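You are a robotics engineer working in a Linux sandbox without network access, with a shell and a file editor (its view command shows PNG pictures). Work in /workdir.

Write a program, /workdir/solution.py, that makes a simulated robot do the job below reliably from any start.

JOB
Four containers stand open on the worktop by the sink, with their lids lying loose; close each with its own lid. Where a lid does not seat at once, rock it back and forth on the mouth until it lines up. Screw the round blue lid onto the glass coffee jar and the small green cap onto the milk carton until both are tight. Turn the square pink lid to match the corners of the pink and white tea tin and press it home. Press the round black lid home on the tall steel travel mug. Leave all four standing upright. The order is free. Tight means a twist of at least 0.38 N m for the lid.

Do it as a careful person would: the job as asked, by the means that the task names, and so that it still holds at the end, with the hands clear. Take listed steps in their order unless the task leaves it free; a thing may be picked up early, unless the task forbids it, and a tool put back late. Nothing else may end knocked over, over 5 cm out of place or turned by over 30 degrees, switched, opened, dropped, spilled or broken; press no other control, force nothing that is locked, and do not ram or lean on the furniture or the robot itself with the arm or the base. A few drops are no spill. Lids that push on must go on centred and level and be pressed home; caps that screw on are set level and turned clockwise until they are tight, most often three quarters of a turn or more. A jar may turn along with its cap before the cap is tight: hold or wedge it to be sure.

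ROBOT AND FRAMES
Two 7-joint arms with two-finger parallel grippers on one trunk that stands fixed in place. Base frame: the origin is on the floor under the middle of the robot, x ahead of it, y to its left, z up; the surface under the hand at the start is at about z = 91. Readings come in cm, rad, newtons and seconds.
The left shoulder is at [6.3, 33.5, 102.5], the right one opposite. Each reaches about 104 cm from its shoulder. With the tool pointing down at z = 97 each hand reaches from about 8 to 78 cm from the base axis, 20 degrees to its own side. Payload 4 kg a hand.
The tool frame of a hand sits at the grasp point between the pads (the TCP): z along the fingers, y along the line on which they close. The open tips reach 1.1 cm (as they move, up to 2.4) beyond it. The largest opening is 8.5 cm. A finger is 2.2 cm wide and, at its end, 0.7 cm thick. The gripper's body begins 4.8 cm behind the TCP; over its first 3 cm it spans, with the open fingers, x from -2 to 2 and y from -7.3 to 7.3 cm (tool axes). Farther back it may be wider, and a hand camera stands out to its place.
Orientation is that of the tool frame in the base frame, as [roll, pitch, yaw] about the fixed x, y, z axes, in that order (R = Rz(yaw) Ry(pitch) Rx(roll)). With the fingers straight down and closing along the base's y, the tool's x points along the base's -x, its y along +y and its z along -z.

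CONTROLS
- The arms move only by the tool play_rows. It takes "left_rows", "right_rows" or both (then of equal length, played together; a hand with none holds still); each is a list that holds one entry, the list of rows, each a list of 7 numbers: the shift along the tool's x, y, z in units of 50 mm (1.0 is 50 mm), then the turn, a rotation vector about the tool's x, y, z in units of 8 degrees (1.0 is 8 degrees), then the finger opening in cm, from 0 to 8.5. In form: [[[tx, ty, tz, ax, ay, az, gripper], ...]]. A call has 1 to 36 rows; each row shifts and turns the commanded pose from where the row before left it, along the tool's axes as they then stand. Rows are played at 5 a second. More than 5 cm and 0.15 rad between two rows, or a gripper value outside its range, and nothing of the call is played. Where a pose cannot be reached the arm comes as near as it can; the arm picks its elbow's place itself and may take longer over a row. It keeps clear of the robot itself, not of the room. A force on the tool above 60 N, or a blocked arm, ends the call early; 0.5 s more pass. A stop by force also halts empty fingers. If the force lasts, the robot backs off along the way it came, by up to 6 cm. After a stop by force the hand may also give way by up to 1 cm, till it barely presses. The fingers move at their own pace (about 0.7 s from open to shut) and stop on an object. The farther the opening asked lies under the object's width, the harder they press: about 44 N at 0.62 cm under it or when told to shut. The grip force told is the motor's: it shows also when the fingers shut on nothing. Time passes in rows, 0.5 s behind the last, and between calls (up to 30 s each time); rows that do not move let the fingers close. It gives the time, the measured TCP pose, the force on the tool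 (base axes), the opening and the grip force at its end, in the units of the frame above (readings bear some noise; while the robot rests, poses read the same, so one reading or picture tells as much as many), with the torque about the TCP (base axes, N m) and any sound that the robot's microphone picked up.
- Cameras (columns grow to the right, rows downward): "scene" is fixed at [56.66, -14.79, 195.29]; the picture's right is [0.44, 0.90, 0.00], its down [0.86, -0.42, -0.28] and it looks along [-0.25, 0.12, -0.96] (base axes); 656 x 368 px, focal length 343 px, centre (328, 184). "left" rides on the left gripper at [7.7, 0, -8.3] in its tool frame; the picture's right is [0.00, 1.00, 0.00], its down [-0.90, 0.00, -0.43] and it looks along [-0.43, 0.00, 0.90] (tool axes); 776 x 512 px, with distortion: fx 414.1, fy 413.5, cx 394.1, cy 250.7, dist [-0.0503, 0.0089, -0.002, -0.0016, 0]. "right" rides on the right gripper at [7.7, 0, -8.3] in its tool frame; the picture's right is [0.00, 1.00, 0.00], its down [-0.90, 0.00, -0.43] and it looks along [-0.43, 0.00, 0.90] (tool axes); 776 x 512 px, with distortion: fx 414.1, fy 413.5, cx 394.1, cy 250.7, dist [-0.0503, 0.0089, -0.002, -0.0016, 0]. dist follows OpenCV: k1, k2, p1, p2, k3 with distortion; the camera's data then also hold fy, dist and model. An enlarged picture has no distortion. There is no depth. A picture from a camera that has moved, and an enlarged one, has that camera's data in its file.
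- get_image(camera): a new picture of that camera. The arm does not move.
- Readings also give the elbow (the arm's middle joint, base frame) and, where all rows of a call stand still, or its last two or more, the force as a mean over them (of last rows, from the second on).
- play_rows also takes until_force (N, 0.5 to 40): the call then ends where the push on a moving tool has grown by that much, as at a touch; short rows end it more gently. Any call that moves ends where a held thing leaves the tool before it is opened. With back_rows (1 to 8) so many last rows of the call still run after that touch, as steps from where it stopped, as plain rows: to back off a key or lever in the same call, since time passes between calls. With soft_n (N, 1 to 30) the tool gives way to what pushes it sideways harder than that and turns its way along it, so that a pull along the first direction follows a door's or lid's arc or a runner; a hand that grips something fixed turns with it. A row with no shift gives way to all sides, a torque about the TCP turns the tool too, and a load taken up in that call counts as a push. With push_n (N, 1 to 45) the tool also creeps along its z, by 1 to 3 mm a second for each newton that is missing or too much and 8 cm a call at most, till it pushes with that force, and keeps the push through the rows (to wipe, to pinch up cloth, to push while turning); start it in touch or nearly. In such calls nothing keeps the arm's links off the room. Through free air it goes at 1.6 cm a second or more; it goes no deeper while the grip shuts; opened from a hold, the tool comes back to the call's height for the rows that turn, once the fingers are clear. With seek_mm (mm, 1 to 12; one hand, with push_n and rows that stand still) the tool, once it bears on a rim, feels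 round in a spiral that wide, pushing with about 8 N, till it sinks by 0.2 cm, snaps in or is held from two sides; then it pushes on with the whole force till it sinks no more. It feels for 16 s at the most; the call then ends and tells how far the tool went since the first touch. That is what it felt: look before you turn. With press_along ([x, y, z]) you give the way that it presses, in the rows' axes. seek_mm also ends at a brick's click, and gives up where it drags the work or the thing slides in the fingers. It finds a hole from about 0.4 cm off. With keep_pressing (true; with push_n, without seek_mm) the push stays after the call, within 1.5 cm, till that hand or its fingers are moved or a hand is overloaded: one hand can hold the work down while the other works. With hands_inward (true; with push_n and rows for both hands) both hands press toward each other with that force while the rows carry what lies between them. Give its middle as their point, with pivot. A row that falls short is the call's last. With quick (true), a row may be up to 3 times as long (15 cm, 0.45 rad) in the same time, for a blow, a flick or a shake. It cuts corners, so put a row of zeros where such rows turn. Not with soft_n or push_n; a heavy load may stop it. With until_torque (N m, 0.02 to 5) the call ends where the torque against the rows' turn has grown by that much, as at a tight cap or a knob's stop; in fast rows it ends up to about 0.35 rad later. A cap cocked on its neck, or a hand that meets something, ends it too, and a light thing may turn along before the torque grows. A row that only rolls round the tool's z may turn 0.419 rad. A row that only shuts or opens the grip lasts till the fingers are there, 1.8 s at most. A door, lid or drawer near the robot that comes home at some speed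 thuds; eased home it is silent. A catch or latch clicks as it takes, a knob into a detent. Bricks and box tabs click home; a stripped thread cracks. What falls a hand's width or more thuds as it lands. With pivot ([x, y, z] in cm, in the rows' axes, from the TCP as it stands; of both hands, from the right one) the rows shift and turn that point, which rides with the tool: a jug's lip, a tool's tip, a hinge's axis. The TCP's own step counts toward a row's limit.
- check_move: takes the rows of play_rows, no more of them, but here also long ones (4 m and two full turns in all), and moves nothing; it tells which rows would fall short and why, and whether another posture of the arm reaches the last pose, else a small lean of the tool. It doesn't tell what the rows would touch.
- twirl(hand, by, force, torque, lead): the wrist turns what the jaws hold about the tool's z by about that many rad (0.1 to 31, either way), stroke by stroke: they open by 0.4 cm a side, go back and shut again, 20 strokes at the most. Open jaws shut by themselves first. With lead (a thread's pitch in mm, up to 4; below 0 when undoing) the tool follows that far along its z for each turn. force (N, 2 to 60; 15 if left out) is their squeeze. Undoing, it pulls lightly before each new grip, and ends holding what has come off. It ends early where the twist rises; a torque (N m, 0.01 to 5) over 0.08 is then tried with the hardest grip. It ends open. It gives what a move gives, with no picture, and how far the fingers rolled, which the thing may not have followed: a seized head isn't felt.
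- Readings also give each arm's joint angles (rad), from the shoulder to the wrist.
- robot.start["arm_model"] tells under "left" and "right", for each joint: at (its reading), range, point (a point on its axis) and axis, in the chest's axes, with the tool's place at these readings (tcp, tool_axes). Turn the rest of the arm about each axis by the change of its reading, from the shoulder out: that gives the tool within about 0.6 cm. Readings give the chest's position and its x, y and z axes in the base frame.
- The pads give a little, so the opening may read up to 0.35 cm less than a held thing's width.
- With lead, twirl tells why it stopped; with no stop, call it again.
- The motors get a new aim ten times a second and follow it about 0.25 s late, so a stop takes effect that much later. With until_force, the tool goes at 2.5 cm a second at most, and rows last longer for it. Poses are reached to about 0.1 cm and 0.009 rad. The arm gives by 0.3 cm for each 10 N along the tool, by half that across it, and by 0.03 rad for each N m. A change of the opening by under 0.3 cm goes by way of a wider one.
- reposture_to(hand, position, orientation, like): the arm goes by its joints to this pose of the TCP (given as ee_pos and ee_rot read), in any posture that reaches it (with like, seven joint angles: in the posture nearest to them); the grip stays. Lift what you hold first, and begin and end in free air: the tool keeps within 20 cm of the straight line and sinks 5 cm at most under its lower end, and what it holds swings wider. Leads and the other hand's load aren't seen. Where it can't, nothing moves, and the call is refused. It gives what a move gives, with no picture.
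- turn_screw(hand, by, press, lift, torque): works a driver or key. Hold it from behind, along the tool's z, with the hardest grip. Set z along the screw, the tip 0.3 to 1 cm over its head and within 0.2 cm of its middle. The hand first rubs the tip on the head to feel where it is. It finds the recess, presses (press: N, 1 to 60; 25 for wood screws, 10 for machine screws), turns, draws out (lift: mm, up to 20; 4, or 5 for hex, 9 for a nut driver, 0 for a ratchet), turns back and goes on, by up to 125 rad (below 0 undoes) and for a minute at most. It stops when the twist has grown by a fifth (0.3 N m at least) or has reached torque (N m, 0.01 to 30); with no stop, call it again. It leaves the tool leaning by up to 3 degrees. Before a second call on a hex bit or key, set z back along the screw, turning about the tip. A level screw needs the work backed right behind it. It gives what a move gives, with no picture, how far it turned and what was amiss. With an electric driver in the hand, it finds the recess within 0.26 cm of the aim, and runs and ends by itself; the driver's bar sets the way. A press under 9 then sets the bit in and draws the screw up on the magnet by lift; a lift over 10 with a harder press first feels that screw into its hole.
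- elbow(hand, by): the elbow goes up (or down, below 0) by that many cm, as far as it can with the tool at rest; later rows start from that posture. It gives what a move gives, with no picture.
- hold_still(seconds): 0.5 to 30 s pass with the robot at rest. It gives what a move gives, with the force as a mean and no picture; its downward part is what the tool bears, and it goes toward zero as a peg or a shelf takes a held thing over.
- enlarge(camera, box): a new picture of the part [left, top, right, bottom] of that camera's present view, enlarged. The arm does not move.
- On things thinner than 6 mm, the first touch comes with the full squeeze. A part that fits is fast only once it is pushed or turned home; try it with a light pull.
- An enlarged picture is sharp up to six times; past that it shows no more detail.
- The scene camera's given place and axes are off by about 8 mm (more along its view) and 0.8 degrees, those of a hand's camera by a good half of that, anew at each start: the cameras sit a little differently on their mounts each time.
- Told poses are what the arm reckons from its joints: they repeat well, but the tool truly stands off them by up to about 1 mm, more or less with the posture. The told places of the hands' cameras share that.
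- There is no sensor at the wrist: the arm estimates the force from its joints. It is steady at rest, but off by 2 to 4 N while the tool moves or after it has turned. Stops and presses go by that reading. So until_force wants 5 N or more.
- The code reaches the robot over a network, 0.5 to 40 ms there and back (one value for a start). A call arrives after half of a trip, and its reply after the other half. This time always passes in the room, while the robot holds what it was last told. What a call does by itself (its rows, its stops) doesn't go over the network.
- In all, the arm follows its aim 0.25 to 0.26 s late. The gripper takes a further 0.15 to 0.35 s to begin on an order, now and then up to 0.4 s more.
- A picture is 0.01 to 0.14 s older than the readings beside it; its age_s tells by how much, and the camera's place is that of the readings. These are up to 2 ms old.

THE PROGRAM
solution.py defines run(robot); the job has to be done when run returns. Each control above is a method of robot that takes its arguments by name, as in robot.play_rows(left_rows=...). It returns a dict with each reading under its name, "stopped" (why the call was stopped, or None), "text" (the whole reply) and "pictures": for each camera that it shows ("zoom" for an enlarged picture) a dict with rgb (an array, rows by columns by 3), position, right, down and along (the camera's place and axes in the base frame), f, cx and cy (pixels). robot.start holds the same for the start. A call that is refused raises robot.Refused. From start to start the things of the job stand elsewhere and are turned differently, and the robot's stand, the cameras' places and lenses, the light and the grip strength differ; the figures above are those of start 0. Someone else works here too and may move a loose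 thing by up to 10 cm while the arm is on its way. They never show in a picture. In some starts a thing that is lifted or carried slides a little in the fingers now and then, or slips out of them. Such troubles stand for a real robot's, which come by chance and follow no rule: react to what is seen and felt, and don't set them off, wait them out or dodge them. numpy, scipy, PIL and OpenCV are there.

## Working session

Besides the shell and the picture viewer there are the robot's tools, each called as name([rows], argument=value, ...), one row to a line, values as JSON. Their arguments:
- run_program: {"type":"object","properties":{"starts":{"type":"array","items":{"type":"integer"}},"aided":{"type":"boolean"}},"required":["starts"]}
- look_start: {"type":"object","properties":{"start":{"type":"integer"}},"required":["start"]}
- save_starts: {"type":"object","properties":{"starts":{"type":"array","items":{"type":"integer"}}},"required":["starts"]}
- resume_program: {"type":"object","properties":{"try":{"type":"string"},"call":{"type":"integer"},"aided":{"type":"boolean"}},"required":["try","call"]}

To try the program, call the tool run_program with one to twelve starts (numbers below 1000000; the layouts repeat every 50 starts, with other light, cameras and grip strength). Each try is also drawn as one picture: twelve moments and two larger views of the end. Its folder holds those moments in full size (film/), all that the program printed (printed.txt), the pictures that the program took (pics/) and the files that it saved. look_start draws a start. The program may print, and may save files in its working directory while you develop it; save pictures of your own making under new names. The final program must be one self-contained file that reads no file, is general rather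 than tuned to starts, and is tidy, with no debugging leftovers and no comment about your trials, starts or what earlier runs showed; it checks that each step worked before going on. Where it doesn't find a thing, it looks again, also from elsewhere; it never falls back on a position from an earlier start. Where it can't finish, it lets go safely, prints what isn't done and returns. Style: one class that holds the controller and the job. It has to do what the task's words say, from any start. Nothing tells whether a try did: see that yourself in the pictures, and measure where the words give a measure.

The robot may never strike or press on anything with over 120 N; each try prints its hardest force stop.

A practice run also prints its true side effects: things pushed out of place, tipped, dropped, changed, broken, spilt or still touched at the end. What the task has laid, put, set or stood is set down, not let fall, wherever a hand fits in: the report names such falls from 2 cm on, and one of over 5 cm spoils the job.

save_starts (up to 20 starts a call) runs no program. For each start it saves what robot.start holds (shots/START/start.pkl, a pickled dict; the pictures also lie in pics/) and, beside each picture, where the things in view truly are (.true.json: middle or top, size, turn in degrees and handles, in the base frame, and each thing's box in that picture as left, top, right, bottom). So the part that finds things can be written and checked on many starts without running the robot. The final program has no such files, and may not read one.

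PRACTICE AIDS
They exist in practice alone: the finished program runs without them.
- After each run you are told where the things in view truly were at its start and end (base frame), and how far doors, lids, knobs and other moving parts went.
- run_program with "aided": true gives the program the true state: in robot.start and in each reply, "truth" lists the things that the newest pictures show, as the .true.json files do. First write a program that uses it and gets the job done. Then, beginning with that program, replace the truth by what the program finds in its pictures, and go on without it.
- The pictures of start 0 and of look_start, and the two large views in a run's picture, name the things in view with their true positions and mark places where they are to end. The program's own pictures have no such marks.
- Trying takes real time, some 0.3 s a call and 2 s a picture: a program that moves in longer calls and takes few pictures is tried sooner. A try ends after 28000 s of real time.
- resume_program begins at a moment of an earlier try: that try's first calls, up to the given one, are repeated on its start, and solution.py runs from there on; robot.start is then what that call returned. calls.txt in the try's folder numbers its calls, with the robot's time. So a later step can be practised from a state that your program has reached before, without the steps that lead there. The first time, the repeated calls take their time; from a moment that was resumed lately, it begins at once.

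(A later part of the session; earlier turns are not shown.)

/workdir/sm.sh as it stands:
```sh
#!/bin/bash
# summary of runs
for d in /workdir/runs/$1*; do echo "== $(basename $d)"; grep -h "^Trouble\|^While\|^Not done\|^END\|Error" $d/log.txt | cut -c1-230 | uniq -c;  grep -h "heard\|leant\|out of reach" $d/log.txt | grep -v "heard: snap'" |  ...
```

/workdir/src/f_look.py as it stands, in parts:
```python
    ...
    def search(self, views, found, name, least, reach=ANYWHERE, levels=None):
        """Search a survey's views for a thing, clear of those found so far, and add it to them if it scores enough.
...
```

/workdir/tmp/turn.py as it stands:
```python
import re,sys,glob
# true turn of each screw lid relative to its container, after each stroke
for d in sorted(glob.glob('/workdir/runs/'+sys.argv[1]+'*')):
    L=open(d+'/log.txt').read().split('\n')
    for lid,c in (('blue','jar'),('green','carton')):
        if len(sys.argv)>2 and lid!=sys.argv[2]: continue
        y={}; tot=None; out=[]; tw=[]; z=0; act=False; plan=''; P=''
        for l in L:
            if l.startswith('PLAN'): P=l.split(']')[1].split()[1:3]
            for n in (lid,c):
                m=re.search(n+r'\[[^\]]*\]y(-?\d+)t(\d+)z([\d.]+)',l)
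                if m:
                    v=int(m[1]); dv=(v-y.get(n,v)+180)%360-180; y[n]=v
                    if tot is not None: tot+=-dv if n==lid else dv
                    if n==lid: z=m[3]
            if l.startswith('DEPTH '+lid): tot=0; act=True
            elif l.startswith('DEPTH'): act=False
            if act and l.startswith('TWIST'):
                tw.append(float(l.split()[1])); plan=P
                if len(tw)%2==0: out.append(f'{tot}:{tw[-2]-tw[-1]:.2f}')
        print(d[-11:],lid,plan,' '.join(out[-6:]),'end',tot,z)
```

run_program(starts=[70,71,72,73,74,76,78,79,81,82,83,130], aided=true)

```text
start 70: the program ran to its end; ended at 817 s after 461 calls; force stops 0; side effects: none; picture: runs/038_start70/film.png
truly, at the start (base frame, cm): coffee jar middle [69.4, -1.5, 99.1], turned -14.0 degrees; tea tin middle [52.7, -25.9, 96.6], turned 12.0 degrees; long life milk carton middle [73.0, 12.1, 101.1], turned -172.0 degrees; travel mug middle [54.1, 4.8, 98.6], turned -82.0 degrees; lid middle [38.0, -9.0, 92.3], turned 90.0 degrees; lid middle [38.0, 5.0, 91.5], turned 90.0 degrees; lid middle [40.0, -23.0, 91.9], turned 90.0 degrees; lid middle [38.0, 21.0, 92.5], turned 90.0 degrees
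truly, at the end (base frame, cm): coffee jar middle [69.6, -1.4, 99.1], turned -18.0 degrees; tea tin middle [52.7, -25.9, 96.6], turned 12.0 degrees; long life milk carton middle [72.7, 12.2, 101.1], turned -171.0 degrees; travel mug middle [54.1, 4.8, 98.6], turned -82.0 degrees; lid middle [52.7, -25.9, 101.7], turned -77.0 degrees
truly, parts that move: tap spout turns from 0 (shut) to 60 (open) degrees: 0 at the start, 0 to 0 on the way, 0 at the end; washing-up liquid pump slides from 0 (shut) to 13 (open) mm: -0 at the start, -0 to -0 on the way, -0 at the end

start 71: the program ran to its end; ended at 817 s after 437 calls; force stops 0; side effects: none; picture: runs/038_start71/film.png
truly, at the start (base frame, cm): coffee jar middle [45.1, 10.2, 99.1], turned -149.0 degrees; tea tin middle [55.6, -21.8, 96.6], turned 2.0 degrees; long life milk carton middle [57.4, -7.7, 101.1], turned 117.0 degrees; travel mug middle [64.2, 16.0, 98.6], turned 178.0 degrees; lid middle [33.0, -4.0, 92.3], turned 90.0 degrees; lid middle [35.0, -18.0, 91.9], turned 90.0 degrees; lid middle [33.0, 10.0, 91.5], turned 90.0 degrees; lid middle [33.0, 26.0, 92.5], turned 90.0 degrees; washing-up liquid pump middle [71.7, -21.1, 109.4], slid to -0.0 (shut 0.0, open 1.3); lid middle [77.0, -1.1, 112.0], turned 90.0 degrees
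truly, at the end (base frame, cm): coffee jar middle [45.0, 10.4, 99.1], turned -152.0 degrees; tea tin middle [55.7, -21.8, 96.6], turned 2.0 degrees; long life milk carton middle [57.2, -8.9, 101.1], turned 112.0 degrees; travel mug middle [64.2, 16.0, 98.6], turned 178.0 degrees; tap spout middle [70.0, -56.0, 118.2], turned to 0.0 degrees (shut 0.0, open 60.0)
truly, parts that move: washing-up liquid pump slides from 0 (shut) to 13 (open) mm: -0 at the start, -0 to -0 on the way, -0 at the end; tap spout turns from 0 (shut) to 60 (open) degrees: 0 at the start, 0 to 0 on the way, 0 at the end

start 72: the program ran to its end; ended at 687 s after 385 calls; force stops 0; side effects: none; picture: runs/038_start72/film.png
truly, at the start (base frame, cm): coffee jar middle [50.5, -2.4, 99.1], turned 102.0 degrees; tea tin middle [50.7, -26.6, 96.6], turned -68.0 degrees; long life milk carton middle [43.3, 25.7, 101.1], turned -62.0 degrees; travel mug middle [62.9, 18.3, 98.6], turned -37.0 degrees; lid middle [28.0, -9.0, 92.3], turned 90.0 degrees; lid middle [28.0, 21.0, 92.5], turned 90.0 degrees; lid middle [30.0, -23.0, 91.9], turned 90.0 degrees; lid middle [28.0, 5.0, 91.5], turned 90.0 degrees; washing-up liquid pump middle [66.7, -24.7, 109.4], slid to -0.0 (shut 0.0, open 1.3); lid middle [72.0, -4.7, 112.0], turned 90.0 degrees; washing-up liquid middle [67.8, -24.7, 98.6], turned 90.0 degrees; water bottle middle [72.0, -4.7, 101.6], turned 90.0 degrees
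truly, at the end (base frame, cm): coffee jar middle [50.7, -2.5, 99.1], turned 100.0 degrees; tea tin middle [50.8, -26.6, 96.6], turned -68.0 degrees; long life milk carton middle [43.4, 25.7, 101.1], turned -64.0 degrees; travel mug middle [62.9, 18.3, 98.6], turned -37.0 degrees; lid middle [43.4, 25.7, 111.1], turned -157.0 degrees; tap spout middle [65.0, -61.0, 118.2], turned to 0.0 degrees (shut 0.0, open 60.0); lid middle [50.8, -26.6, 101.7], turned 22.0 degrees
truly, parts that move: washing-up liquid pump slides from 0 (shut) to 13 (open) mm: -0 at the start, -0 to -0 on the way, -0 at the end; tap spout turns from 0 (shut) to 60 (open) degrees: 0 at the start, 0 to 0 on the way, 0 at the end; top left service counter drawer slides from 0 (shut) to 475 (open) mm: 0 at the start, 0 to 0 on the way, 0 at the end; second left service counter drawer slides from 0 (shut) to 475 (open) mm: 0 at the start, 0 to 0 on the way, 0 at the end

start 73: the program ran to its end; ended at 889 s after 495 calls; force stops 0; side effects: none; picture: runs/038_start73/film.png
truly, at the start (base frame, cm): coffee jar middle [50.7, 11.4, 99.1], turned -60.0 degrees; tea tin middle [53.0, -17.2, 96.6], turned 172.0 degrees; long life milk carton middle [62.9, 16.9, 101.1], turned -140.0 degrees; travel mug middle [43.6, 24.3, 98.6], turned -17.0 degrees; lid middle [33.0, -9.0, 92.3], turned 90.0 degrees; lid middle [33.0, 21.0, 92.5], turned 90.0 degrees; lid middle [33.0, 5.0, 91.5], turned 90.0 degrees; lid middle [35.0, -23.0, 91.9], turned 90.0 degrees; washing-up liquid pump middle [69.0, -20.0, 109.4], slid to -0.0 (shut 0.0, open 1.3); lid middle [74.3, 0.0, 112.0], turned 90.0 degrees; washing-up liquid middle [70.1, -20.0, 98.6], turned 90.0 degrees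; water bottle middle [74.3, 0.0, 101.6], turned 90.0 degrees
truly, at the end (base frame, cm): coffee jar middle [50.7, 11.2, 99.1], turned -68.0 degrees; tea tin middle [53.1, -17.1, 96.6], turned 172.0 degrees; long life milk carton middle [62.5, 16.7, 101.1], turned -139.0 degrees; travel mug middle [43.6, 24.3, 98.6], turned -17.0 degrees; lid middle [43.6, 24.3, 107.0], turned 120.0 degrees; tap spout middle [70.0, -61.0, 118.2], turned to 0.0 degrees (shut 0.0, open 60.0)
truly, parts that move: washing-up liquid pump slides from 0 (shut) to 13 (open) mm: -0 at the start, -0 to -0 on the way, -0 at the end; tap spout turns from 0 (shut) to 60 (open) degrees: 0 at the start, 0 to 0 on the way, 0 at the end; top left service counter drawer slides from 0 (shut) to 475 (open) mm: 0 at the start, 0 to 0 on the way, 0 at the end; second left service counter drawer slides from 0 (shut) to 475 (open) mm: 0 at the start, 0 to 0 on the way, 0 at the end

start 74: the program ran to its end; ended at 766 s after 423 calls; force stops 0; side effects: none; picture: runs/038_start74/film.png
truly, at the start (base frame, cm): coffee jar middle [66.0, 5.7, 99.1], turned -5.0 degrees; tea tin middle [53.9, -22.2, 96.6], turned -87.0 degrees; long life milk carton middle [49.0, -8.4, 101.1], turned -20.0 degrees; travel mug middle [78.5, 17.6, 98.6], turned -63.0 degrees; lid middle [38.0, -9.0, 92.3], turned 90.0 degrees; lid middle [38.0, 21.0, 92.5], turned 90.0 degrees; lid middle [40.0, -23.0, 91.9], turned 90.0 degrees; lid middle [38.0, 5.0, 91.5], turned 90.0 degrees
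truly, at the end (base frame, cm): coffee jar middle [66.0, 5.5, 99.1], turned -15.0 degrees; tea tin middle [53.9, -22.2, 96.6], turned -87.0 degrees; long life milk carton middle [48.8, -8.4, 101.1], turned -20.0 degrees; travel mug middle [78.5, 17.6, 98.6], turned -63.0 degrees; lid middle [53.9, -22.2, 101.7], turned 93.0 degrees
truly, parts that move: washing-up liquid pump slides from 0 (shut) to 13 (open) mm: -0 at the start, -0 to -0 on the way, -0 at the end; top left service counter drawer slides from 0 (shut) to 475 (open) mm: 0 at the start, 0 to 0 on the way, 0 at the end; second left service counter drawer slides from 0 (shut) to 475 (open) mm: 0 at the start, 0 to 0 on the way, 0 at the end

start 76: the program ran to its end; ended at 839 s after 462 calls; force stops 0; side effects: none; picture: runs/038_start76/film.png
truly, at the start (base frame, cm): coffee jar middle [56.1, -6.7, 99.1], turned -124.0 degrees; tea tin middle [50.8, -18.7, 96.6], turned -91.0 degrees; long life milk carton middle [44.3, 7.4, 101.1], turned -163.0 degrees; travel mug middle [59.2, 18.0, 98.6], turned -163.0 degrees; lid middle [35.0, -18.0, 91.9], turned 90.0 degrees; lid middle [33.0, 10.0, 91.5], turned 90.0 degrees; lid middle [33.0, -4.0, 92.3], turned 90.0 degrees; lid middle [33.0, 26.0, 92.5], turned 90.0 degrees; washing-up liquid pump middle [71.7, -21.2, 109.4], slid to -0.0 (shut 0.0, open 1.3)
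truly, at the end (base frame, cm): coffee jar middle [56.0, -6.6, 99.1], turned -127.0 degrees; tea tin middle [50.9, -18.7, 96.6], turned -91.0 degrees; long life milk carton middle [43.7, 7.7, 101.1], turned -165.0 degrees; travel mug middle [59.2, 18.0, 98.6], turned -163.0 degrees; tap spout middle [70.0, -56.1, 118.2], turned to 0.0 degrees (shut 0.0, open 60.0); lid middle [50.9, -18.7, 101.7], turned -1.0 degrees
truly, parts that move: washing-up liquid pump slides from 0 (shut) to 13 (open) mm: -0 at the start, -0 to -0 on the way, -0 at the end; tap spout turns from 0 (shut) to 60 (open) degrees: 0 at the start, 0 to 0 on the way, 0 at the end; top left service counter drawer slides from 0 (shut) to 475 (open) mm: 0 at the start, 0 to 0 on the way, 0 at the end; second left service counter drawer slides from 0 (shut) to 475 (open) mm: 0 at the start, 0 to 0 on the way, 0 at the end

start 78: the program ran to its end; ended at 722 s after 401 calls; force stops 0; side effects: none; picture: runs/038_start78/film.png
truly, at the start (base frame, cm): coffee jar middle [61.4, -15.5, 99.1], turned -2.0 degrees; tea tin middle [49.7, -21.3, 96.6], turned -39.0 degrees; long life milk carton middle [41.0, 1.7, 101.1], turned 86.0 degrees; travel mug middle [58.2, 22.5, 98.6], turned -80.0 degrees; lid middle [33.0, -9.0, 92.3], turned 90.0 degrees; lid middle [33.0, 21.0, 92.5], turned 90.0 degrees; lid middle [35.0, -23.0, 91.9], turned 90.0 degrees; lid middle [33.0, 5.0, 91.5], turned 90.0 degrees; washing-up liquid pump middle [71.7, -26.6, 109.4], slid to -0.0 (shut 0.0, open 1.3); lid middle [77.0, -6.6, 112.0], turned 90.0 degrees
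truly, at the end (base frame, cm): coffee jar middle [61.3, -15.4, 99.1], turned -5.0 degrees; tea tin middle [49.9, -21.5, 96.6], turned -39.0 degrees; long life milk carton middle [40.9, 1.6, 101.1], turned 84.0 degrees; travel mug middle [58.2, 22.5, 98.6], turned -80.0 degrees; lid middle [49.9, -21.5, 101.7], turned 51.0 degrees; tap spout middle [70.0, -61.0, 118.2], turned to 0.0 degrees (shut 0.0, open 60.0); lid middle [58.2, 22.5, 107.0], turned 135.0 degrees
truly, parts that move: washing-up liquid pump slides from 0 (shut) to 13 (open) mm: -0 at the start, -0 to -0 on the way, -0 at the end; tap spout turns from 0 (shut) to 60 (open) degrees: 0 at the start, 0 to 0 on the way, 0 at the end; top left service counter drawer slides from 0 (shut) to 475 (open) mm: 0 at the start, 0 to 0 on the way, 0 at the end; second left service counter drawer slides from 0 (shut) to 475 (open) mm: 0 at the start, 0 to 0 on the way, 0 at the end

start 79: the program ran to its end; ended at 803 s after 454 calls; force stops 0; side effects: none; picture: runs/038_start79/film.png
truly, at the start (base frame, cm): coffee jar middle [60.1, 6.2, 99.1], turned 2.0 degrees; tea tin middle [50.5, -14.2, 96.6], turned 149.0 degrees; long life milk carton middle [48.1, 9.1, 101.1], turned 0.0 degrees; travel mug middle [58.4, 19.6, 98.6], turned 40.0 degrees; lid middle [33.0, -4.0, 92.3], turned 90.0 degrees; lid middle [33.0, 26.0, 92.5], turned 90.0 degrees; lid middle [35.0, -18.0, 91.9], turned 90.0 degrees; lid middle [33.0, 10.0, 91.5], turned 90.0 degrees; washing-up liquid pump middle [66.3, -15.0, 109.4], slid to -0.0 (shut 0.0, open 1.3); lid middle [71.6, 5.0, 112.0], turned 90.0 degrees; washing-up liquid middle [67.4, -15.0, 98.6], turned 90.0 degrees; water bottle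 middle [71.6, 5.0, 101.6], turned 90.0 degrees
truly, at the end (base frame, cm): coffee jar middle [60.2, 6.2, 99.1], turned -5.0 degrees; tea tin middle [50.6, -14.1, 96.6], turned 149.0 degrees; long life milk carton middle [48.0, 8.9, 101.1], turned -2.0 degrees; travel mug middle [58.4, 19.6, 98.6], turned 40.0 degrees; tap spout middle [70.0, -56.0, 118.2], turned to 0.0 degrees (shut 0.0, open 60.0)
truly, parts that move: washing-up liquid pump slides from 0 (shut) to 13 (open) mm: -0 at the start, -0 to -0 on the way, -0 at the end; tap spout turns from 0 (shut) to 60 (open) degrees: 0 at the start, 0 to 0 on the way, 0 at the end

start 81: the program ran to its end; ended at 698 s after 401 calls; force stops 0; side effects: none; picture: runs/038_start81/film.png
truly, at the start (base frame, cm): coffee jar middle [43.4, 1.2, 99.1], turned -76.0 degrees; tea tin middle [49.1, -33.1, 96.6], turned -125.0 degrees; long life milk carton middle [62.9, -11.0, 101.1], turned -46.0 degrees; travel mug middle [63.7, 7.0, 98.6], turned 148.0 degrees; lid middle [33.0, -14.0, 92.3], turned 90.0 degrees; lid middle [33.0, 16.0, 92.5], turned 90.0 degrees; lid middle [35.0, -28.0, 91.9], turned 90.0 degrees; lid middle [33.0, 0.0, 91.5], turned 90.0 degrees; washing-up liquid pump middle [71.7, -30.8, 109.4], slid to -0.0 (shut 0.0, open 1.3)
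truly, at the end (base frame, cm): coffee jar middle [43.3, 1.4, 99.1], turned -80.0 degrees; tea tin middle [49.1, -33.0, 96.6], turned -125.0 degrees; long life milk carton middle [62.8, -11.1, 101.1], turned -46.0 degrees; travel mug middle [63.7, 7.0, 98.6], turned 148.0 degrees; lid middle [49.1, -33.0, 101.7], turned 55.0 degrees
truly, parts that move: washing-up liquid pump slides from 0 (shut) to 13 (open) mm: -0 at the start, -0 to -0 on the way, -0 at the end; tap spout turns from 0 (shut) to 60 (open) degrees: 0 at the start, 0 to 0 on the way, 0 at the end; top left service counter drawer slides from 0 (shut) to 475 (open) mm: 0 at the start, 0 to 0 on the way, 0 at the end; second left service counter drawer slides from 0 (shut) to 475 (open) mm: 0 at the start, 0 to 0 on the way, 0 at the end

start 82: the program ran to its end; ended at 753 s after 422 calls; force stops 0; side effects: none; picture: runs/038_start82/film.png
truly, at the start (base frame, cm): coffee jar middle [53.4, -28.6, 99.1], turned -122.0 degrees; tea tin middle [64.3, -9.4, 96.6], turned 52.0 degrees; long life milk carton middle [58.7, 8.2, 101.1], turned -140.0 degrees; travel mug middle [72.8, 11.4, 98.6], turned -112.0 degrees; lid middle [38.0, -14.0, 92.3], turned 90.0 degrees; lid middle [38.0, 16.0, 92.5], turned 90.0 degrees; lid middle [40.0, -28.0, 91.9], turned 90.0 degrees; lid middle [38.0, 0.0, 91.5], turned 90.0 degrees
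truly, at the end (base frame, cm): coffee jar middle [53.3, -28.5, 99.1], turned -127.0 degrees; tea tin middle [64.4, -9.4, 96.6], turned 52.0 degrees; long life milk carton middle [58.7, 8.1, 101.1], turned -151.0 degrees; travel mug middle [72.8, 11.4, 98.6], turned -112.0 degrees; lid middle [53.4, -28.5, 106.3], turned 127.0 degrees
truly, parts that move: tap spout turns from 0 (shut) to 60 (open) degrees: 0 at the start, 0 to 0 on the way, 0 at the end; washing-up liquid pump slides from 0 (shut) to 13 (open) mm: -0 at the start, -0 to -0 on the way, -0 at the end; top left service counter drawer slides from 0 (shut) to 475 (open) mm: 0 at the start, 0 to 0 on the way, 0 at the end; second left service counter drawer slides from 0 (shut) to 475 (open) mm: 0 at the start, 0 to 0 on the way, 0 at the end

start 83: the program ran to its end; ended at 773 s after 432 calls; force stops 0; side effects: none; picture: runs/038_start83/film.png
truly, at the start (base frame, cm): coffee jar middle [46.6, -11.4, 99.1], turned -116.0 degrees; tea tin middle [61.4, -10.9, 96.6], turned 99.0 degrees; long life milk carton middle [61.4, 13.8, 101.1], turned 164.0 degrees; travel mug middle [46.1, 23.5, 98.6], turned -61.0 degrees; lid middle [33.0, -9.0, 92.3], turned 90.0 degrees; lid middle [33.0, 21.0, 92.5], turned 90.0 degrees; lid middle [33.0, 5.0, 91.5], turned 90.0 degrees; lid middle [35.0, -23.0, 91.9], turned 90.0 degrees; lid middle [77.0, -3.3, 112.0], turned 90.0 degrees
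truly, at the end (base frame, cm): coffee jar middle [46.5, -11.4, 99.1], turned -119.0 degrees; tea tin middle [61.5, -10.8, 96.6], turned 99.0 degrees; long life milk carton middle [61.6, 14.3, 101.1], turned 162.0 degrees; travel mug middle [46.1, 23.5, 98.6], turned -61.0 degrees; lid middle [46.1, 23.5, 107.0], turned 100.0 degrees; tap spout middle [70.0, -61.0, 118.2], turned to 0.0 degrees (shut 0.0, open 60.0)
truly, parts that move: tap spout turns from 0 (shut) to 60 (open) degrees: 0 at the start, 0 to 0 on the way, 0 at the end; washing-up liquid pump slides from 0 (shut) to 13 (open) mm: -0 at the start, -0 to -0 on the way, -0 at the end; top left service counter drawer slides from 0 (shut) to 475 (open) mm: 0 at the start, 0 to 0 on the way, 0 at the end; second left service counter drawer slides from 0 (shut) to 475 (open) mm: 0 at the start, 0 to 0 on the way, 0 at the end

start 130: the program ran to its end; ended at 763 s after 421 calls; force stops 0; side effects: none; picture: runs/038_start130/film.png
truly, at the start (base frame, cm): coffee jar middle [53.1, 17.7, 99.1], turned -43.0 degrees; tea tin middle [40.7, -18.4, 96.6], turned -138.0 degrees; long life milk carton middle [35.1, 11.7, 101.1], turned 74.0 degrees; travel mug middle [44.3, 29.9, 98.6], turned 108.0 degrees; washing-up liquid pump middle [62.9, -15.0, 109.4], slid to -0.0 (shut 0.0, open 1.3); lid middle [28.0, 26.0, 92.5], turned 90.0 degrees; lid middle [28.0, -4.0, 92.3], turned 90.0 degrees; lid middle [30.0, -18.0, 91.9], turned 90.0 degrees; lid middle [68.2, 5.0, 112.0], turned 90.0 degrees; lid middle [28.0, 10.0, 91.5], turned 90.0 degrees; washing-up liquid middle [64.0, -15.0, 98.6], turned 90.0 degrees; water bottle middle [68.2, 5.0, 101.6], turned 90.0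 degrees; sponge middle [68.2, -6.0, 92.6]
truly, at the end (base frame, cm): coffee jar middle [53.0, 17.6, 99.1], turned -48.0 degrees; tea tin middle [40.7, -18.4, 96.6], turned -138.0 degrees; long life milk carton middle [35.2, 11.7, 101.1], turned 70.0 degrees; travel mug middle [44.3, 29.9, 98.6], turned 108.0 degrees; lid middle [44.3, 29.9, 107.0], turned 131.0 degrees; tap spout middle [65.0, -56.0, 118.2], turned to 0.0 degrees (shut 0.0, open 60.0); lid middle [40.7, -18.4, 101.7], turned 132.0 degrees; lid middle [35.2, 11.7, 111.1], turned -132.0 degrees; lid middle [53.0, 17.6, 106.3], turned -155.0 degrees
truly, parts that move: washing-up liquid pump slides from 0 (shut) to 13 (open) mm: -0 at the start, -0 to -0 on the way, -0 at the end; tap spout turns from 0 (shut) to 60 (open) degrees: 0 at the start, 0 to 0 on the way, 0 at the end; top left service counter drawer slides from 0 (shut) to 475 (open) mm: 0 at the start, 0 to 0 on the way, 0 at the end; second left service counter drawer slides from 0 (shut) to 475 (open) mm: 0 at the start, 0 to 0 on the way, 0 at the end
```

```bash
cd /workdir; ./sm.sh 038 4 | sed "s/END closed {[^}]*}/END/" | paste -sd' ' | sed 's/== /\n/g; s/  */ /g'; python tmp/turn.py 038 | cut -c1-200; grep -c "rock" runs/038*/log.txt | paste -sd' '
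```

```text
038_start130 1 END real 1810 robot 762.5 {'pink': 100.8, 'black': 105.5, 'blue': 105.0, 'green': 110.5} 
038_start70 1 END real 1767 robot 817.1 {'pink': 100.8, 'black': 105.5, 'blue': 105.0, 'green': 110.5} 
038_start71 1 END real 1817 robot 817.2 {'pink': 100.8, 'black': 105.5, 'blue': 105.0, 'green': 110.5} 
038_start72 1 END real 1638 robot 687.5 {'pink': 100.8, 'black': 105.5, 'blue': 105.0, 'green': 110.5} 
038_start73 1 END real 2019 robot 889.3 {'pink': 100.8, 'black': 105.5, 'blue': 105.0, 'green': 110.5} 271 495.5 job/regroup/survey/move ['right hand out of reach, approached as far as the arm can: row 9 (row 9: joint 6, 7 at its end (1 is at the shoulder); short by 0.9 cm and 0.035 rad)'] 
038_start74 1 END real 1657 robot 765.8 {'pink': 100.8, 'black': 105.7, 'blue': 105.1, 'green': 110.5} 
038_start76 1 END real 1853 robot 838.5 {'pink': 100.8, 'black': 105.5, 'blue': 105.0, 'green': 110.5} 
038_start78 1 END real 1667 robot 722.2 {'pink': 100.8, 'black': 105.5, 'blue': 105.0, 'green': 110.5} 
038_start79 1 END real 1812 robot 803.0 {'pink': 100.8, 'black': 105.5, 'blue': 105.0, 'green': 110.5} 
038_start81 1 END real 1663 robot 697.7 {'pink': 100.8, 'black': 105.5, 'blue': 105.0, 'green': 110.5} 
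038_start82 1 END real 1679 robot 753.4 {'pink': 100.8, 'black': 105.7, 'blue': 105.0, 'green': 110.5} 
038_start83 1 END real 1652 robot 773.3 {'pink': 100.8, 'black': 105.5, 'blue': 105.0, 'green': 110.5}
38_start130 blue ['15.0', '75.0'] 149:0.00 224:-0.22 264:0.73 266:0.60 269:1.26 270:0.97 end 270 105.0
38_start130 green ['28.0', '75.0'] 124:0.04 199:0.22 270:0.69 270:1.03 end 270 110.5
038_start70 blue ['28.0', '40.0'] 119:0.06 159:0.08 198:0.10 238:0.02 270:0.99 269:0.77 end 269 105.0
038_start70 green ['52.0', '75.0'] 270:0.93 270:0.81 end 270 110.5
038_start71 blue ['28.0', '75.0'] 75:-0.13 150:-0.05 225:0.17 269:0.53 269:1.00 269:1.06 end 269 105.0
038_start71 green ['15.0', '120.0'] 270:0.87 270:0.65 end 269 110.5
038_start72 blue ['15.0', '40.0'] 120:0.11 159:-0.11 199:0.12 239:0.02 269:0.85 270:1.32 end 270 105.0
038_start72 green ['28.0', '75.0'] 125:0.01 201:0.03 270:0.78 270:0.81 end 270 110.5
038_start73 blue ['15.0', '75.0'] 224:-0.03 263:0.62 266:0.60 270:0.52 270:0.69 269:0.64 end 270 105.0
038_start73 green ['64.0', '40.0'] 271:0.10 271:0.99 271:-0.06 270:0.90 270:0.41 end 270 110.5
038_start74 blue ['28.0', '40.0'] 119:-0.04 159:0.01 198:0.05 238:-0.13 269:0.75 268:0.66 end 268 105.1
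038_start74 green ['15.0', '120.0'] 269:0.72 269:0.99 end 270 110.5
038_start76 blue ['40.0', '40.0'] 119:-0.09 158:0.08 197:0.02 237:0.13 267:0.72 270:0.85 end 270 105.0
038_start76 green ['15.0', '120.0'] 285:0.72 285:0.55 285:0.67 285:0.78 end 285 110.5
038_start78 blue ['28.0', '40.0'] 120:-0.02 161:0.10 201:-0.04 240:0.06 270:0.82 270:0.84 end 270 105.0
038_start78 green ['15.0', '120.0'] 171:-0.03 270:0.68 270:0.72 end 270 110.5
038_start79 blue ['52.0', '40.0'] 205:0.20 244:0.02 263:0.66 269:0.45 269:0.64 270:1.43 end 270 105.0
038_start79 green ['28.0', '120.0'] 169:0.05 270:0.85 270:0.81 end 270 110.5
038_start81 blue ['28.0', '75.0'] 150:0.13 225:-0.05 270:0.84 271:0.62 270:0.76 271:0.73 end 271 105.0
038_start81 green ['52.0', '40.0'] 208:0.01 248:0.05 271:0.43 271:0.74 271:0.61 271:0.23 end 271 110.5
038_start82 blue ['15.0', '75.0'] 74:0.07 150:0.03 225:0.01 270:1.03 270:0.72 end 269 105.0
038_start82 green ['15.0', '75.0'] 269:0.46 269:0.37 269:0.23 end 269 110.5
038_start83 blue ['15.0', '75.0'] 75:0.09 149:0.09 224:0.08 270:0.57 270:0.78 end 270 105.0
038_start83 green ['40.0', '75.0'] 269:0.37 270:0.60 270:0.18 270:0.19 270:0.37 end 269 110.5
runs/038_start130/log.txt:9 runs/038_start70/log.txt:9 runs/038_start71/log.txt:9 runs/038_start72/log.txt:9 runs/038_start73/log.txt:9 runs/038_start74/log.txt:0 runs/038_start76/log.txt:27 runs/038_start78/log.txt:18 runs/038_start79/log.txt:0 runs/038_start81/log.txt:0 runs/038_start82/log.txt:9 runs/038_start83/log.txt:0
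```

```bash
cd /workdir; cat > tmp/rocks.py <<'E'
import sys,glob,re
for d in sorted(glob.glob('/workdir/runs/'+sys.argv[1]+'*')):
    try: L=open(d+'/log.txt').read().split('\n')
    except OSError: continue
    cur=None; out=[]
    for l in L:
        if l.startswith('LOAD'): load=re.sub(' +',' ',l.split('err')[1]); lid=l.split()[1]
        if l.startswith('NOTE locate'): note=re.sub(' +',' ',l.split('err')[1])
        if 'put/seat/feel_to' in l:
            p=re.search(r' [lr] \[([^\]]*)\]',l).group(1).split(); cur=[lid,'lean',round(float(p[4])),'load',load,'mouth',note]; out.append(cur)
        if l.startswith('DEPTH') and cur and float(l.split()[2])>-1: cur.append(l.split()[2])
        if 'rock/sink ' in l: cur.append('ROCK')
    for c in out:
        if 'ROCK' in c or len(sys.argv)>2: print(d[-8:],*c)
E
python tmp/rocks.py 03[678]
```

```text
_start30 green lean -32 load  [-0.35 -0.05 0.21] mouth  [ 0.09 -0.1 -0. -0.34] -0.09 ROCK -0.08 -0.08 0.02
_start30 green lean -32 load  [-0.39 -0.07 0.37] mouth  [ 0.06 -0.08 -0. -0.22] 0.02 ROCK -0.01 -0.01 0.11
_start35 blue lean 21 load  [-0.07 0.06 -0.04] mouth  [ 0.06 0. 0. -0. ] -0.02 ROCK 0.03 0.03 1.9
_start75 blue lean 22 load  [-0.03 0.02 0.04] mouth  [0.06 0.05 0. 0. ] 0.04 ROCK 0.04 0.04 1.91
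_start80 pink lean 22 load  [ 0.05 -0.04 0.04] mouth  [0.08 0.12 0. 0.11] 0.03 ROCK 0.03 0.03 1.34
_start80 black lean 12 load  [-0.02 0.03 0.04] mouth  [ 0.02 -0.03 0. 0. ] 0.22 ROCK -0.06 -0.06 0.75
_start84 pink lean 12 load  [ 0.02 -0.03 -0.06] mouth  [ 0.02 0.12 0. -0.05] -0.01 ROCK -0.02 -0.02 1.36
_start84 blue lean 32 load  [-0.09 -0.01 0.01] mouth  [0.04 0.09 0. 0. ] 0.03 ROCK 0.04 0.04 1.93
_start30 black lean 12 load  [-0.09 -0.04 0.02] mouth  [-0.01 0.03 0. 0. ] 0.22 ROCK -0.5 -0.5 0.69
start130 blue lean 22 load  [-0.03 0.04 -0.02] mouth  [ 0.03 -0.01 0. -0. ] 1.24 ROCK 0.06 0.06 1.89
_start70 blue lean 32 load  [ 0.02 -0.11 -0.03] mouth  [0.05 0.26 0. 0. ] -0.02 ROCK -0.02 -0.02 1.92
_start71 green lean 22 load  [ 0.05 -0.11 0.03] mouth  [-0.07 0.02 0. -1.48] 0.04 ROCK 0.03 0.03 0.41
_start72 blue lean 22 load  [-0.05 0.04 -0.02] mouth  [0.06 0.05 0. 0. ] 0.05 ROCK 0.06 0.06 1.89
_start73 blue lean 22 load  [-0.1 0.02 0.02] mouth  [ 0.02 -0.04 -0. 0. ] 0.06 ROCK 0.03 0.03 1.94
_start76 pink lean 12 load  [ 0.03 -0.01 -0.1 ] mouth  [ 0.15 0.01 0. -0.03] -0.0 ROCK -0.07 -0.07 1.33
_start76 blue lean 22 load  [-0.11 0.08 -0.07] mouth  [0.08 0.05 0. 0. ] -0.16 ROCK -0.12 -0.12 1.89
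_start76 green lean 22 load  [ 0.21 -0.05 -0.37] mouth  [0.01 0.09 0. 0.53] 0.03 ROCK -0.41 -0.41 0.35
_start78 pink lean 12 load  [ 0.06 0.03 -0.03] mouth  [0.16 0.13 0. 0.26] 0.12 ROCK -0.01 -0.01 0.87
_start78 pink lean 12 load  [ 0.17 0.04 -0.37] mouth  [ 0.18 0.05 0. -0.18] 0.28 ROCK -0.82 -0.82 1.36
_start82 black lean 32 load  [0.01 0.04 0.01] mouth  [0.14 0.06 0. 0. ] 0.04 ROCK -0.01 -0.01 0.65
```

```bash
cd /workdir; grep -H "has been moved\|not where it was" runs/*/log.txt runs/*/printed.txt | sed 's/runs\///' | cut -c1-150 | uniq -c | head -30; python - <<'E'
import glob,re,numpy as np
# jumps of things in truth with no hand near
for f in sorted(glob.glob('/workdir/runs/0[123]*/log.txt')):
    last={}
    for l in open(f):
        for n,x,y,z in re.findall(r' (\w+)\[([-\d.]+), ([-\d.]+), ([-\d.]+)\]y',l):
            p=np.array([float(x),float(y),float(z)])
            if n in last and n in('tin','jar','mug','carton','soap','bottle') and np.linalg.norm(p-last[n])>2.5: print(f[14:28],n,last[n],p,l[:60])
            if n in last and n in('pink','blue','green','black') and np.linalg.norm(p-last[n])>2.5 and abs(p[2]-last[n][2])<.1 and p[2]<93 and 'drag' not in l: print(f[14:28],n,last[n],p,l[:60])
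            last[n]=p
E
```

```text
      6 016_start53/log.txt:Trouble with the pink lid: the tea tin has been moved.
      3 016_start67/log.txt:Trouble with the pink lid: the tea tin has been moved.
      1 016_start67/log.txt:Trouble with the green cap: the green cap is not where it was.
      3 016_start67/log.txt:Trouble with the pink lid: the tea tin has been moved.
      3 016_start67/log.txt:Trouble with the green cap: the green cap is not where it was.
      1 018_start67/log.txt:Trouble with the pink lid: the tea tin is not where it was.
      1 019_start50/log.txt:Trouble green the milk carton is not where it was
      1 024_start103/log.txt:Trouble with the pink lid: the pink lid has been moved.
      1 024_start103/log.txt:Trouble with the black lid: the travel mug has been moved.
      1 024_start103/log.txt:Trouble with the blue lid: the blue lid has been moved.
      1 024_start103/log.txt:Trouble with the blue lid: the blue lid is not where it was.
      2 024_start103/log.txt:Trouble with the green cap: the milk carton has been moved.
      8 026_start106/log.txt:Trouble with the pink lid: the pink lid is not where it was.
      1 028_start153/log.txt:Trouble with the pink lid: the pink lid has been moved.
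      1 028_start153/log.txt:Trouble with the black lid: the travel mug has been moved.
      1 028_start153/log.txt:Trouble with the blue lid: the blue lid has been moved.
      1 028_start153/log.txt:Trouble with the blue lid: the blue lid is not where it was.
      1 028_start153/log.txt:Trouble with the green cap: the milk carton is not where it was.
      1 028_start153/log.txt:Trouble with the green cap: the milk carton has been moved.
      1 028_start58/log.txt:Trouble with the pink lid: the tea tin is not where it was.
      1 028_start58/log.txt:Trouble with the black lid: the black lid has been moved.
      1 028_start58/log.txt:Trouble with the blue lid: the coffee jar has been moved.
      1 028_start58/log.txt:Trouble with the blue lid: the blue lid is not where it was.
      2 028_start58/log.txt:Trouble with the green cap: the milk carton has been moved.
      1 036_start80/log.txt:Trouble with the blue lid: the green cap has been moved.
      1 036_start80/log.txt:While clearing the hands: the green cap has been moved.
      6 035_start35/printed.txt:Trouble with the pink lid: the tea tin is not where it was.
014_start152/l jar [ 51.1 -18.8  99.1] [ 50.6 -18.8 103.3] 406 618.5 tighten/withdraw/move r [ 51.19 -18.86 111.94 -23.
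014_start153/l jar [ 57.7 -12.8  99.1] [ 57.3 -13.3 102.2] 411 636.5 tighten/withdraw/move r [ 57.84 -13.14 110.7   22.
019_start50/lo carton [ 48.3 -12.1 102.8] [ 44.1 -19.7 107.5] 496 1109.9 put/move r [ 44.47 -20.69 120.2   44.95  21.89   
019_start50/lo carton [ 44.1 -19.8 107.5] [ 26.2 -49.1 111.6] 499 1113.8 regroup/clear/withdraw/move r [ 28.   -50.03 124.
019_start50/lo carton [ 26.8 -49.4 111.4] [ 51.  -33.3 117.8] 511 1134.8 regroup/survey/move r [ 50.08 -36.08 130.02  59.7
019_start50/lo carton [ 51.  -33.4 117.7] [ 55.6 -21.4 121.5] 514 1138.4 regroup/survey/move r [ 54.08 -22.   134.     9.9
019_start50/lo carton [ 55.6 -21.5 121.5] [ 35.  -21.9 121.5] 517 1142.2 regroup/survey/move r [ 36.01 -22.   134.    -0.1
019_start50/lo carton [ 35.  -21.9 121.5] [ 26.4 -49.9 111.3] 520 1145.7 regroup/survey/withdraw/move r [ 28.   -50.07 123
019_start50/lo carton [ 26.8 -49.8 111.2] [ 48.4 -11.2 107.4] 522 1155.8 regroup/set_down/move r [ 47.48 -12.34 120.08  45
019_start50/lo carton [ 48.4 -11.3 107.3] [ 48.4 -11.5 101.4] 525 1160.7 regroup/set_down/move r [ 47.48 -12.31 114.08  45
021_start50/lo carton [ 50.5 -14.3 101.3] [ 50.5 -14.4 103.8] 385 652.2 put/move r [ 50.36 -14.96 116.36  45.11  21.77   0
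021_start50/lo carton [ 50.4 -13.8 101.2] [ 50.3 -13.8 103.8] 390 659.1 put/move r [ 50.28 -14.38 116.34  45.01  21.49   0
021_start50/lo carton [ 49.9 -13.2 101.2] [ 50.  -13.2 103.7] 400 672.9 put/move r [ 49.84 -13.81 116.29  45.05  22.     0
026_start51/lo jar [ 58.1 -14.1  99.3] [ 50.2 -21.8  99.9] 195 358.9 job/close/tighten/make_room/carry/feel_to/move r [
026_start51/lo jar [ 50.8 -21.6 100.1] [ 58.2 -14.   99.6] 284 516.6 job/close/put_back/carry/feel_to/move r [ 58.17 -1
026_start51/lo carton [ 55.1  -1.8 102.1] [ 51.    2.  101.7] 403 724.4 job/close/tighten/make_room/carry/feel_to/move r [
026_start51/lo carton [ 51.2   2.  102.1] [ 52.8   0.3 101.1] 467 865.4 job/close/put_back/carry/feel_to/move r [ 53.58  -
026_start51/lo carton [ 52.8   0.3 102.1] [ 55.   -1.5 101.7] 501 920.3 job/close/put_back/carry/feel_to/move l [ 54.71  -
026_start65/lo jar [65.3 -1.1 99.2] [73.2 10.9 99.8] 269 500.2 job/close/tighten/make_room/carry/feel_to/move r [
026_start65/lo jar [ 73.4  11.  100.1] [65.3 -1.2 99.7] 352 661.5 job/close/put_back/carry/feel_to/move l [ 65.09  -
026_start65/lo carton [ 47.6   1.  102.1] [ 43.8  -2.8 101.8] 438 813.8 job/close/tighten/make_room/carry/feel_to/move l [
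026_start65/lo carton [ 43.6  -3.2 102.1] [ 47.9   1.2 101.7] 546 1031.6 job/close/put_back/carry/feel_to/move r [ 47.57  
028_start58/lo carton [ 77.4  -0.3 102.2] [ 67.4   0.8 101.7] 748 1292.7 job/close/put_back/carry/feel_to/move l [ 66.6   
038_start79/lo jar [60.1  6.  99.4] [76.  22.2 99.9] 189 337.8 job/close/tighten/make_room/carry/feel_to/move l [
038_start79/lo jar [ 76.1  22.2 100.1] [60.2  6.2 99.8] 305 538.4 job/close/put_back/carry/feel_to/move l [ 60.03   
```

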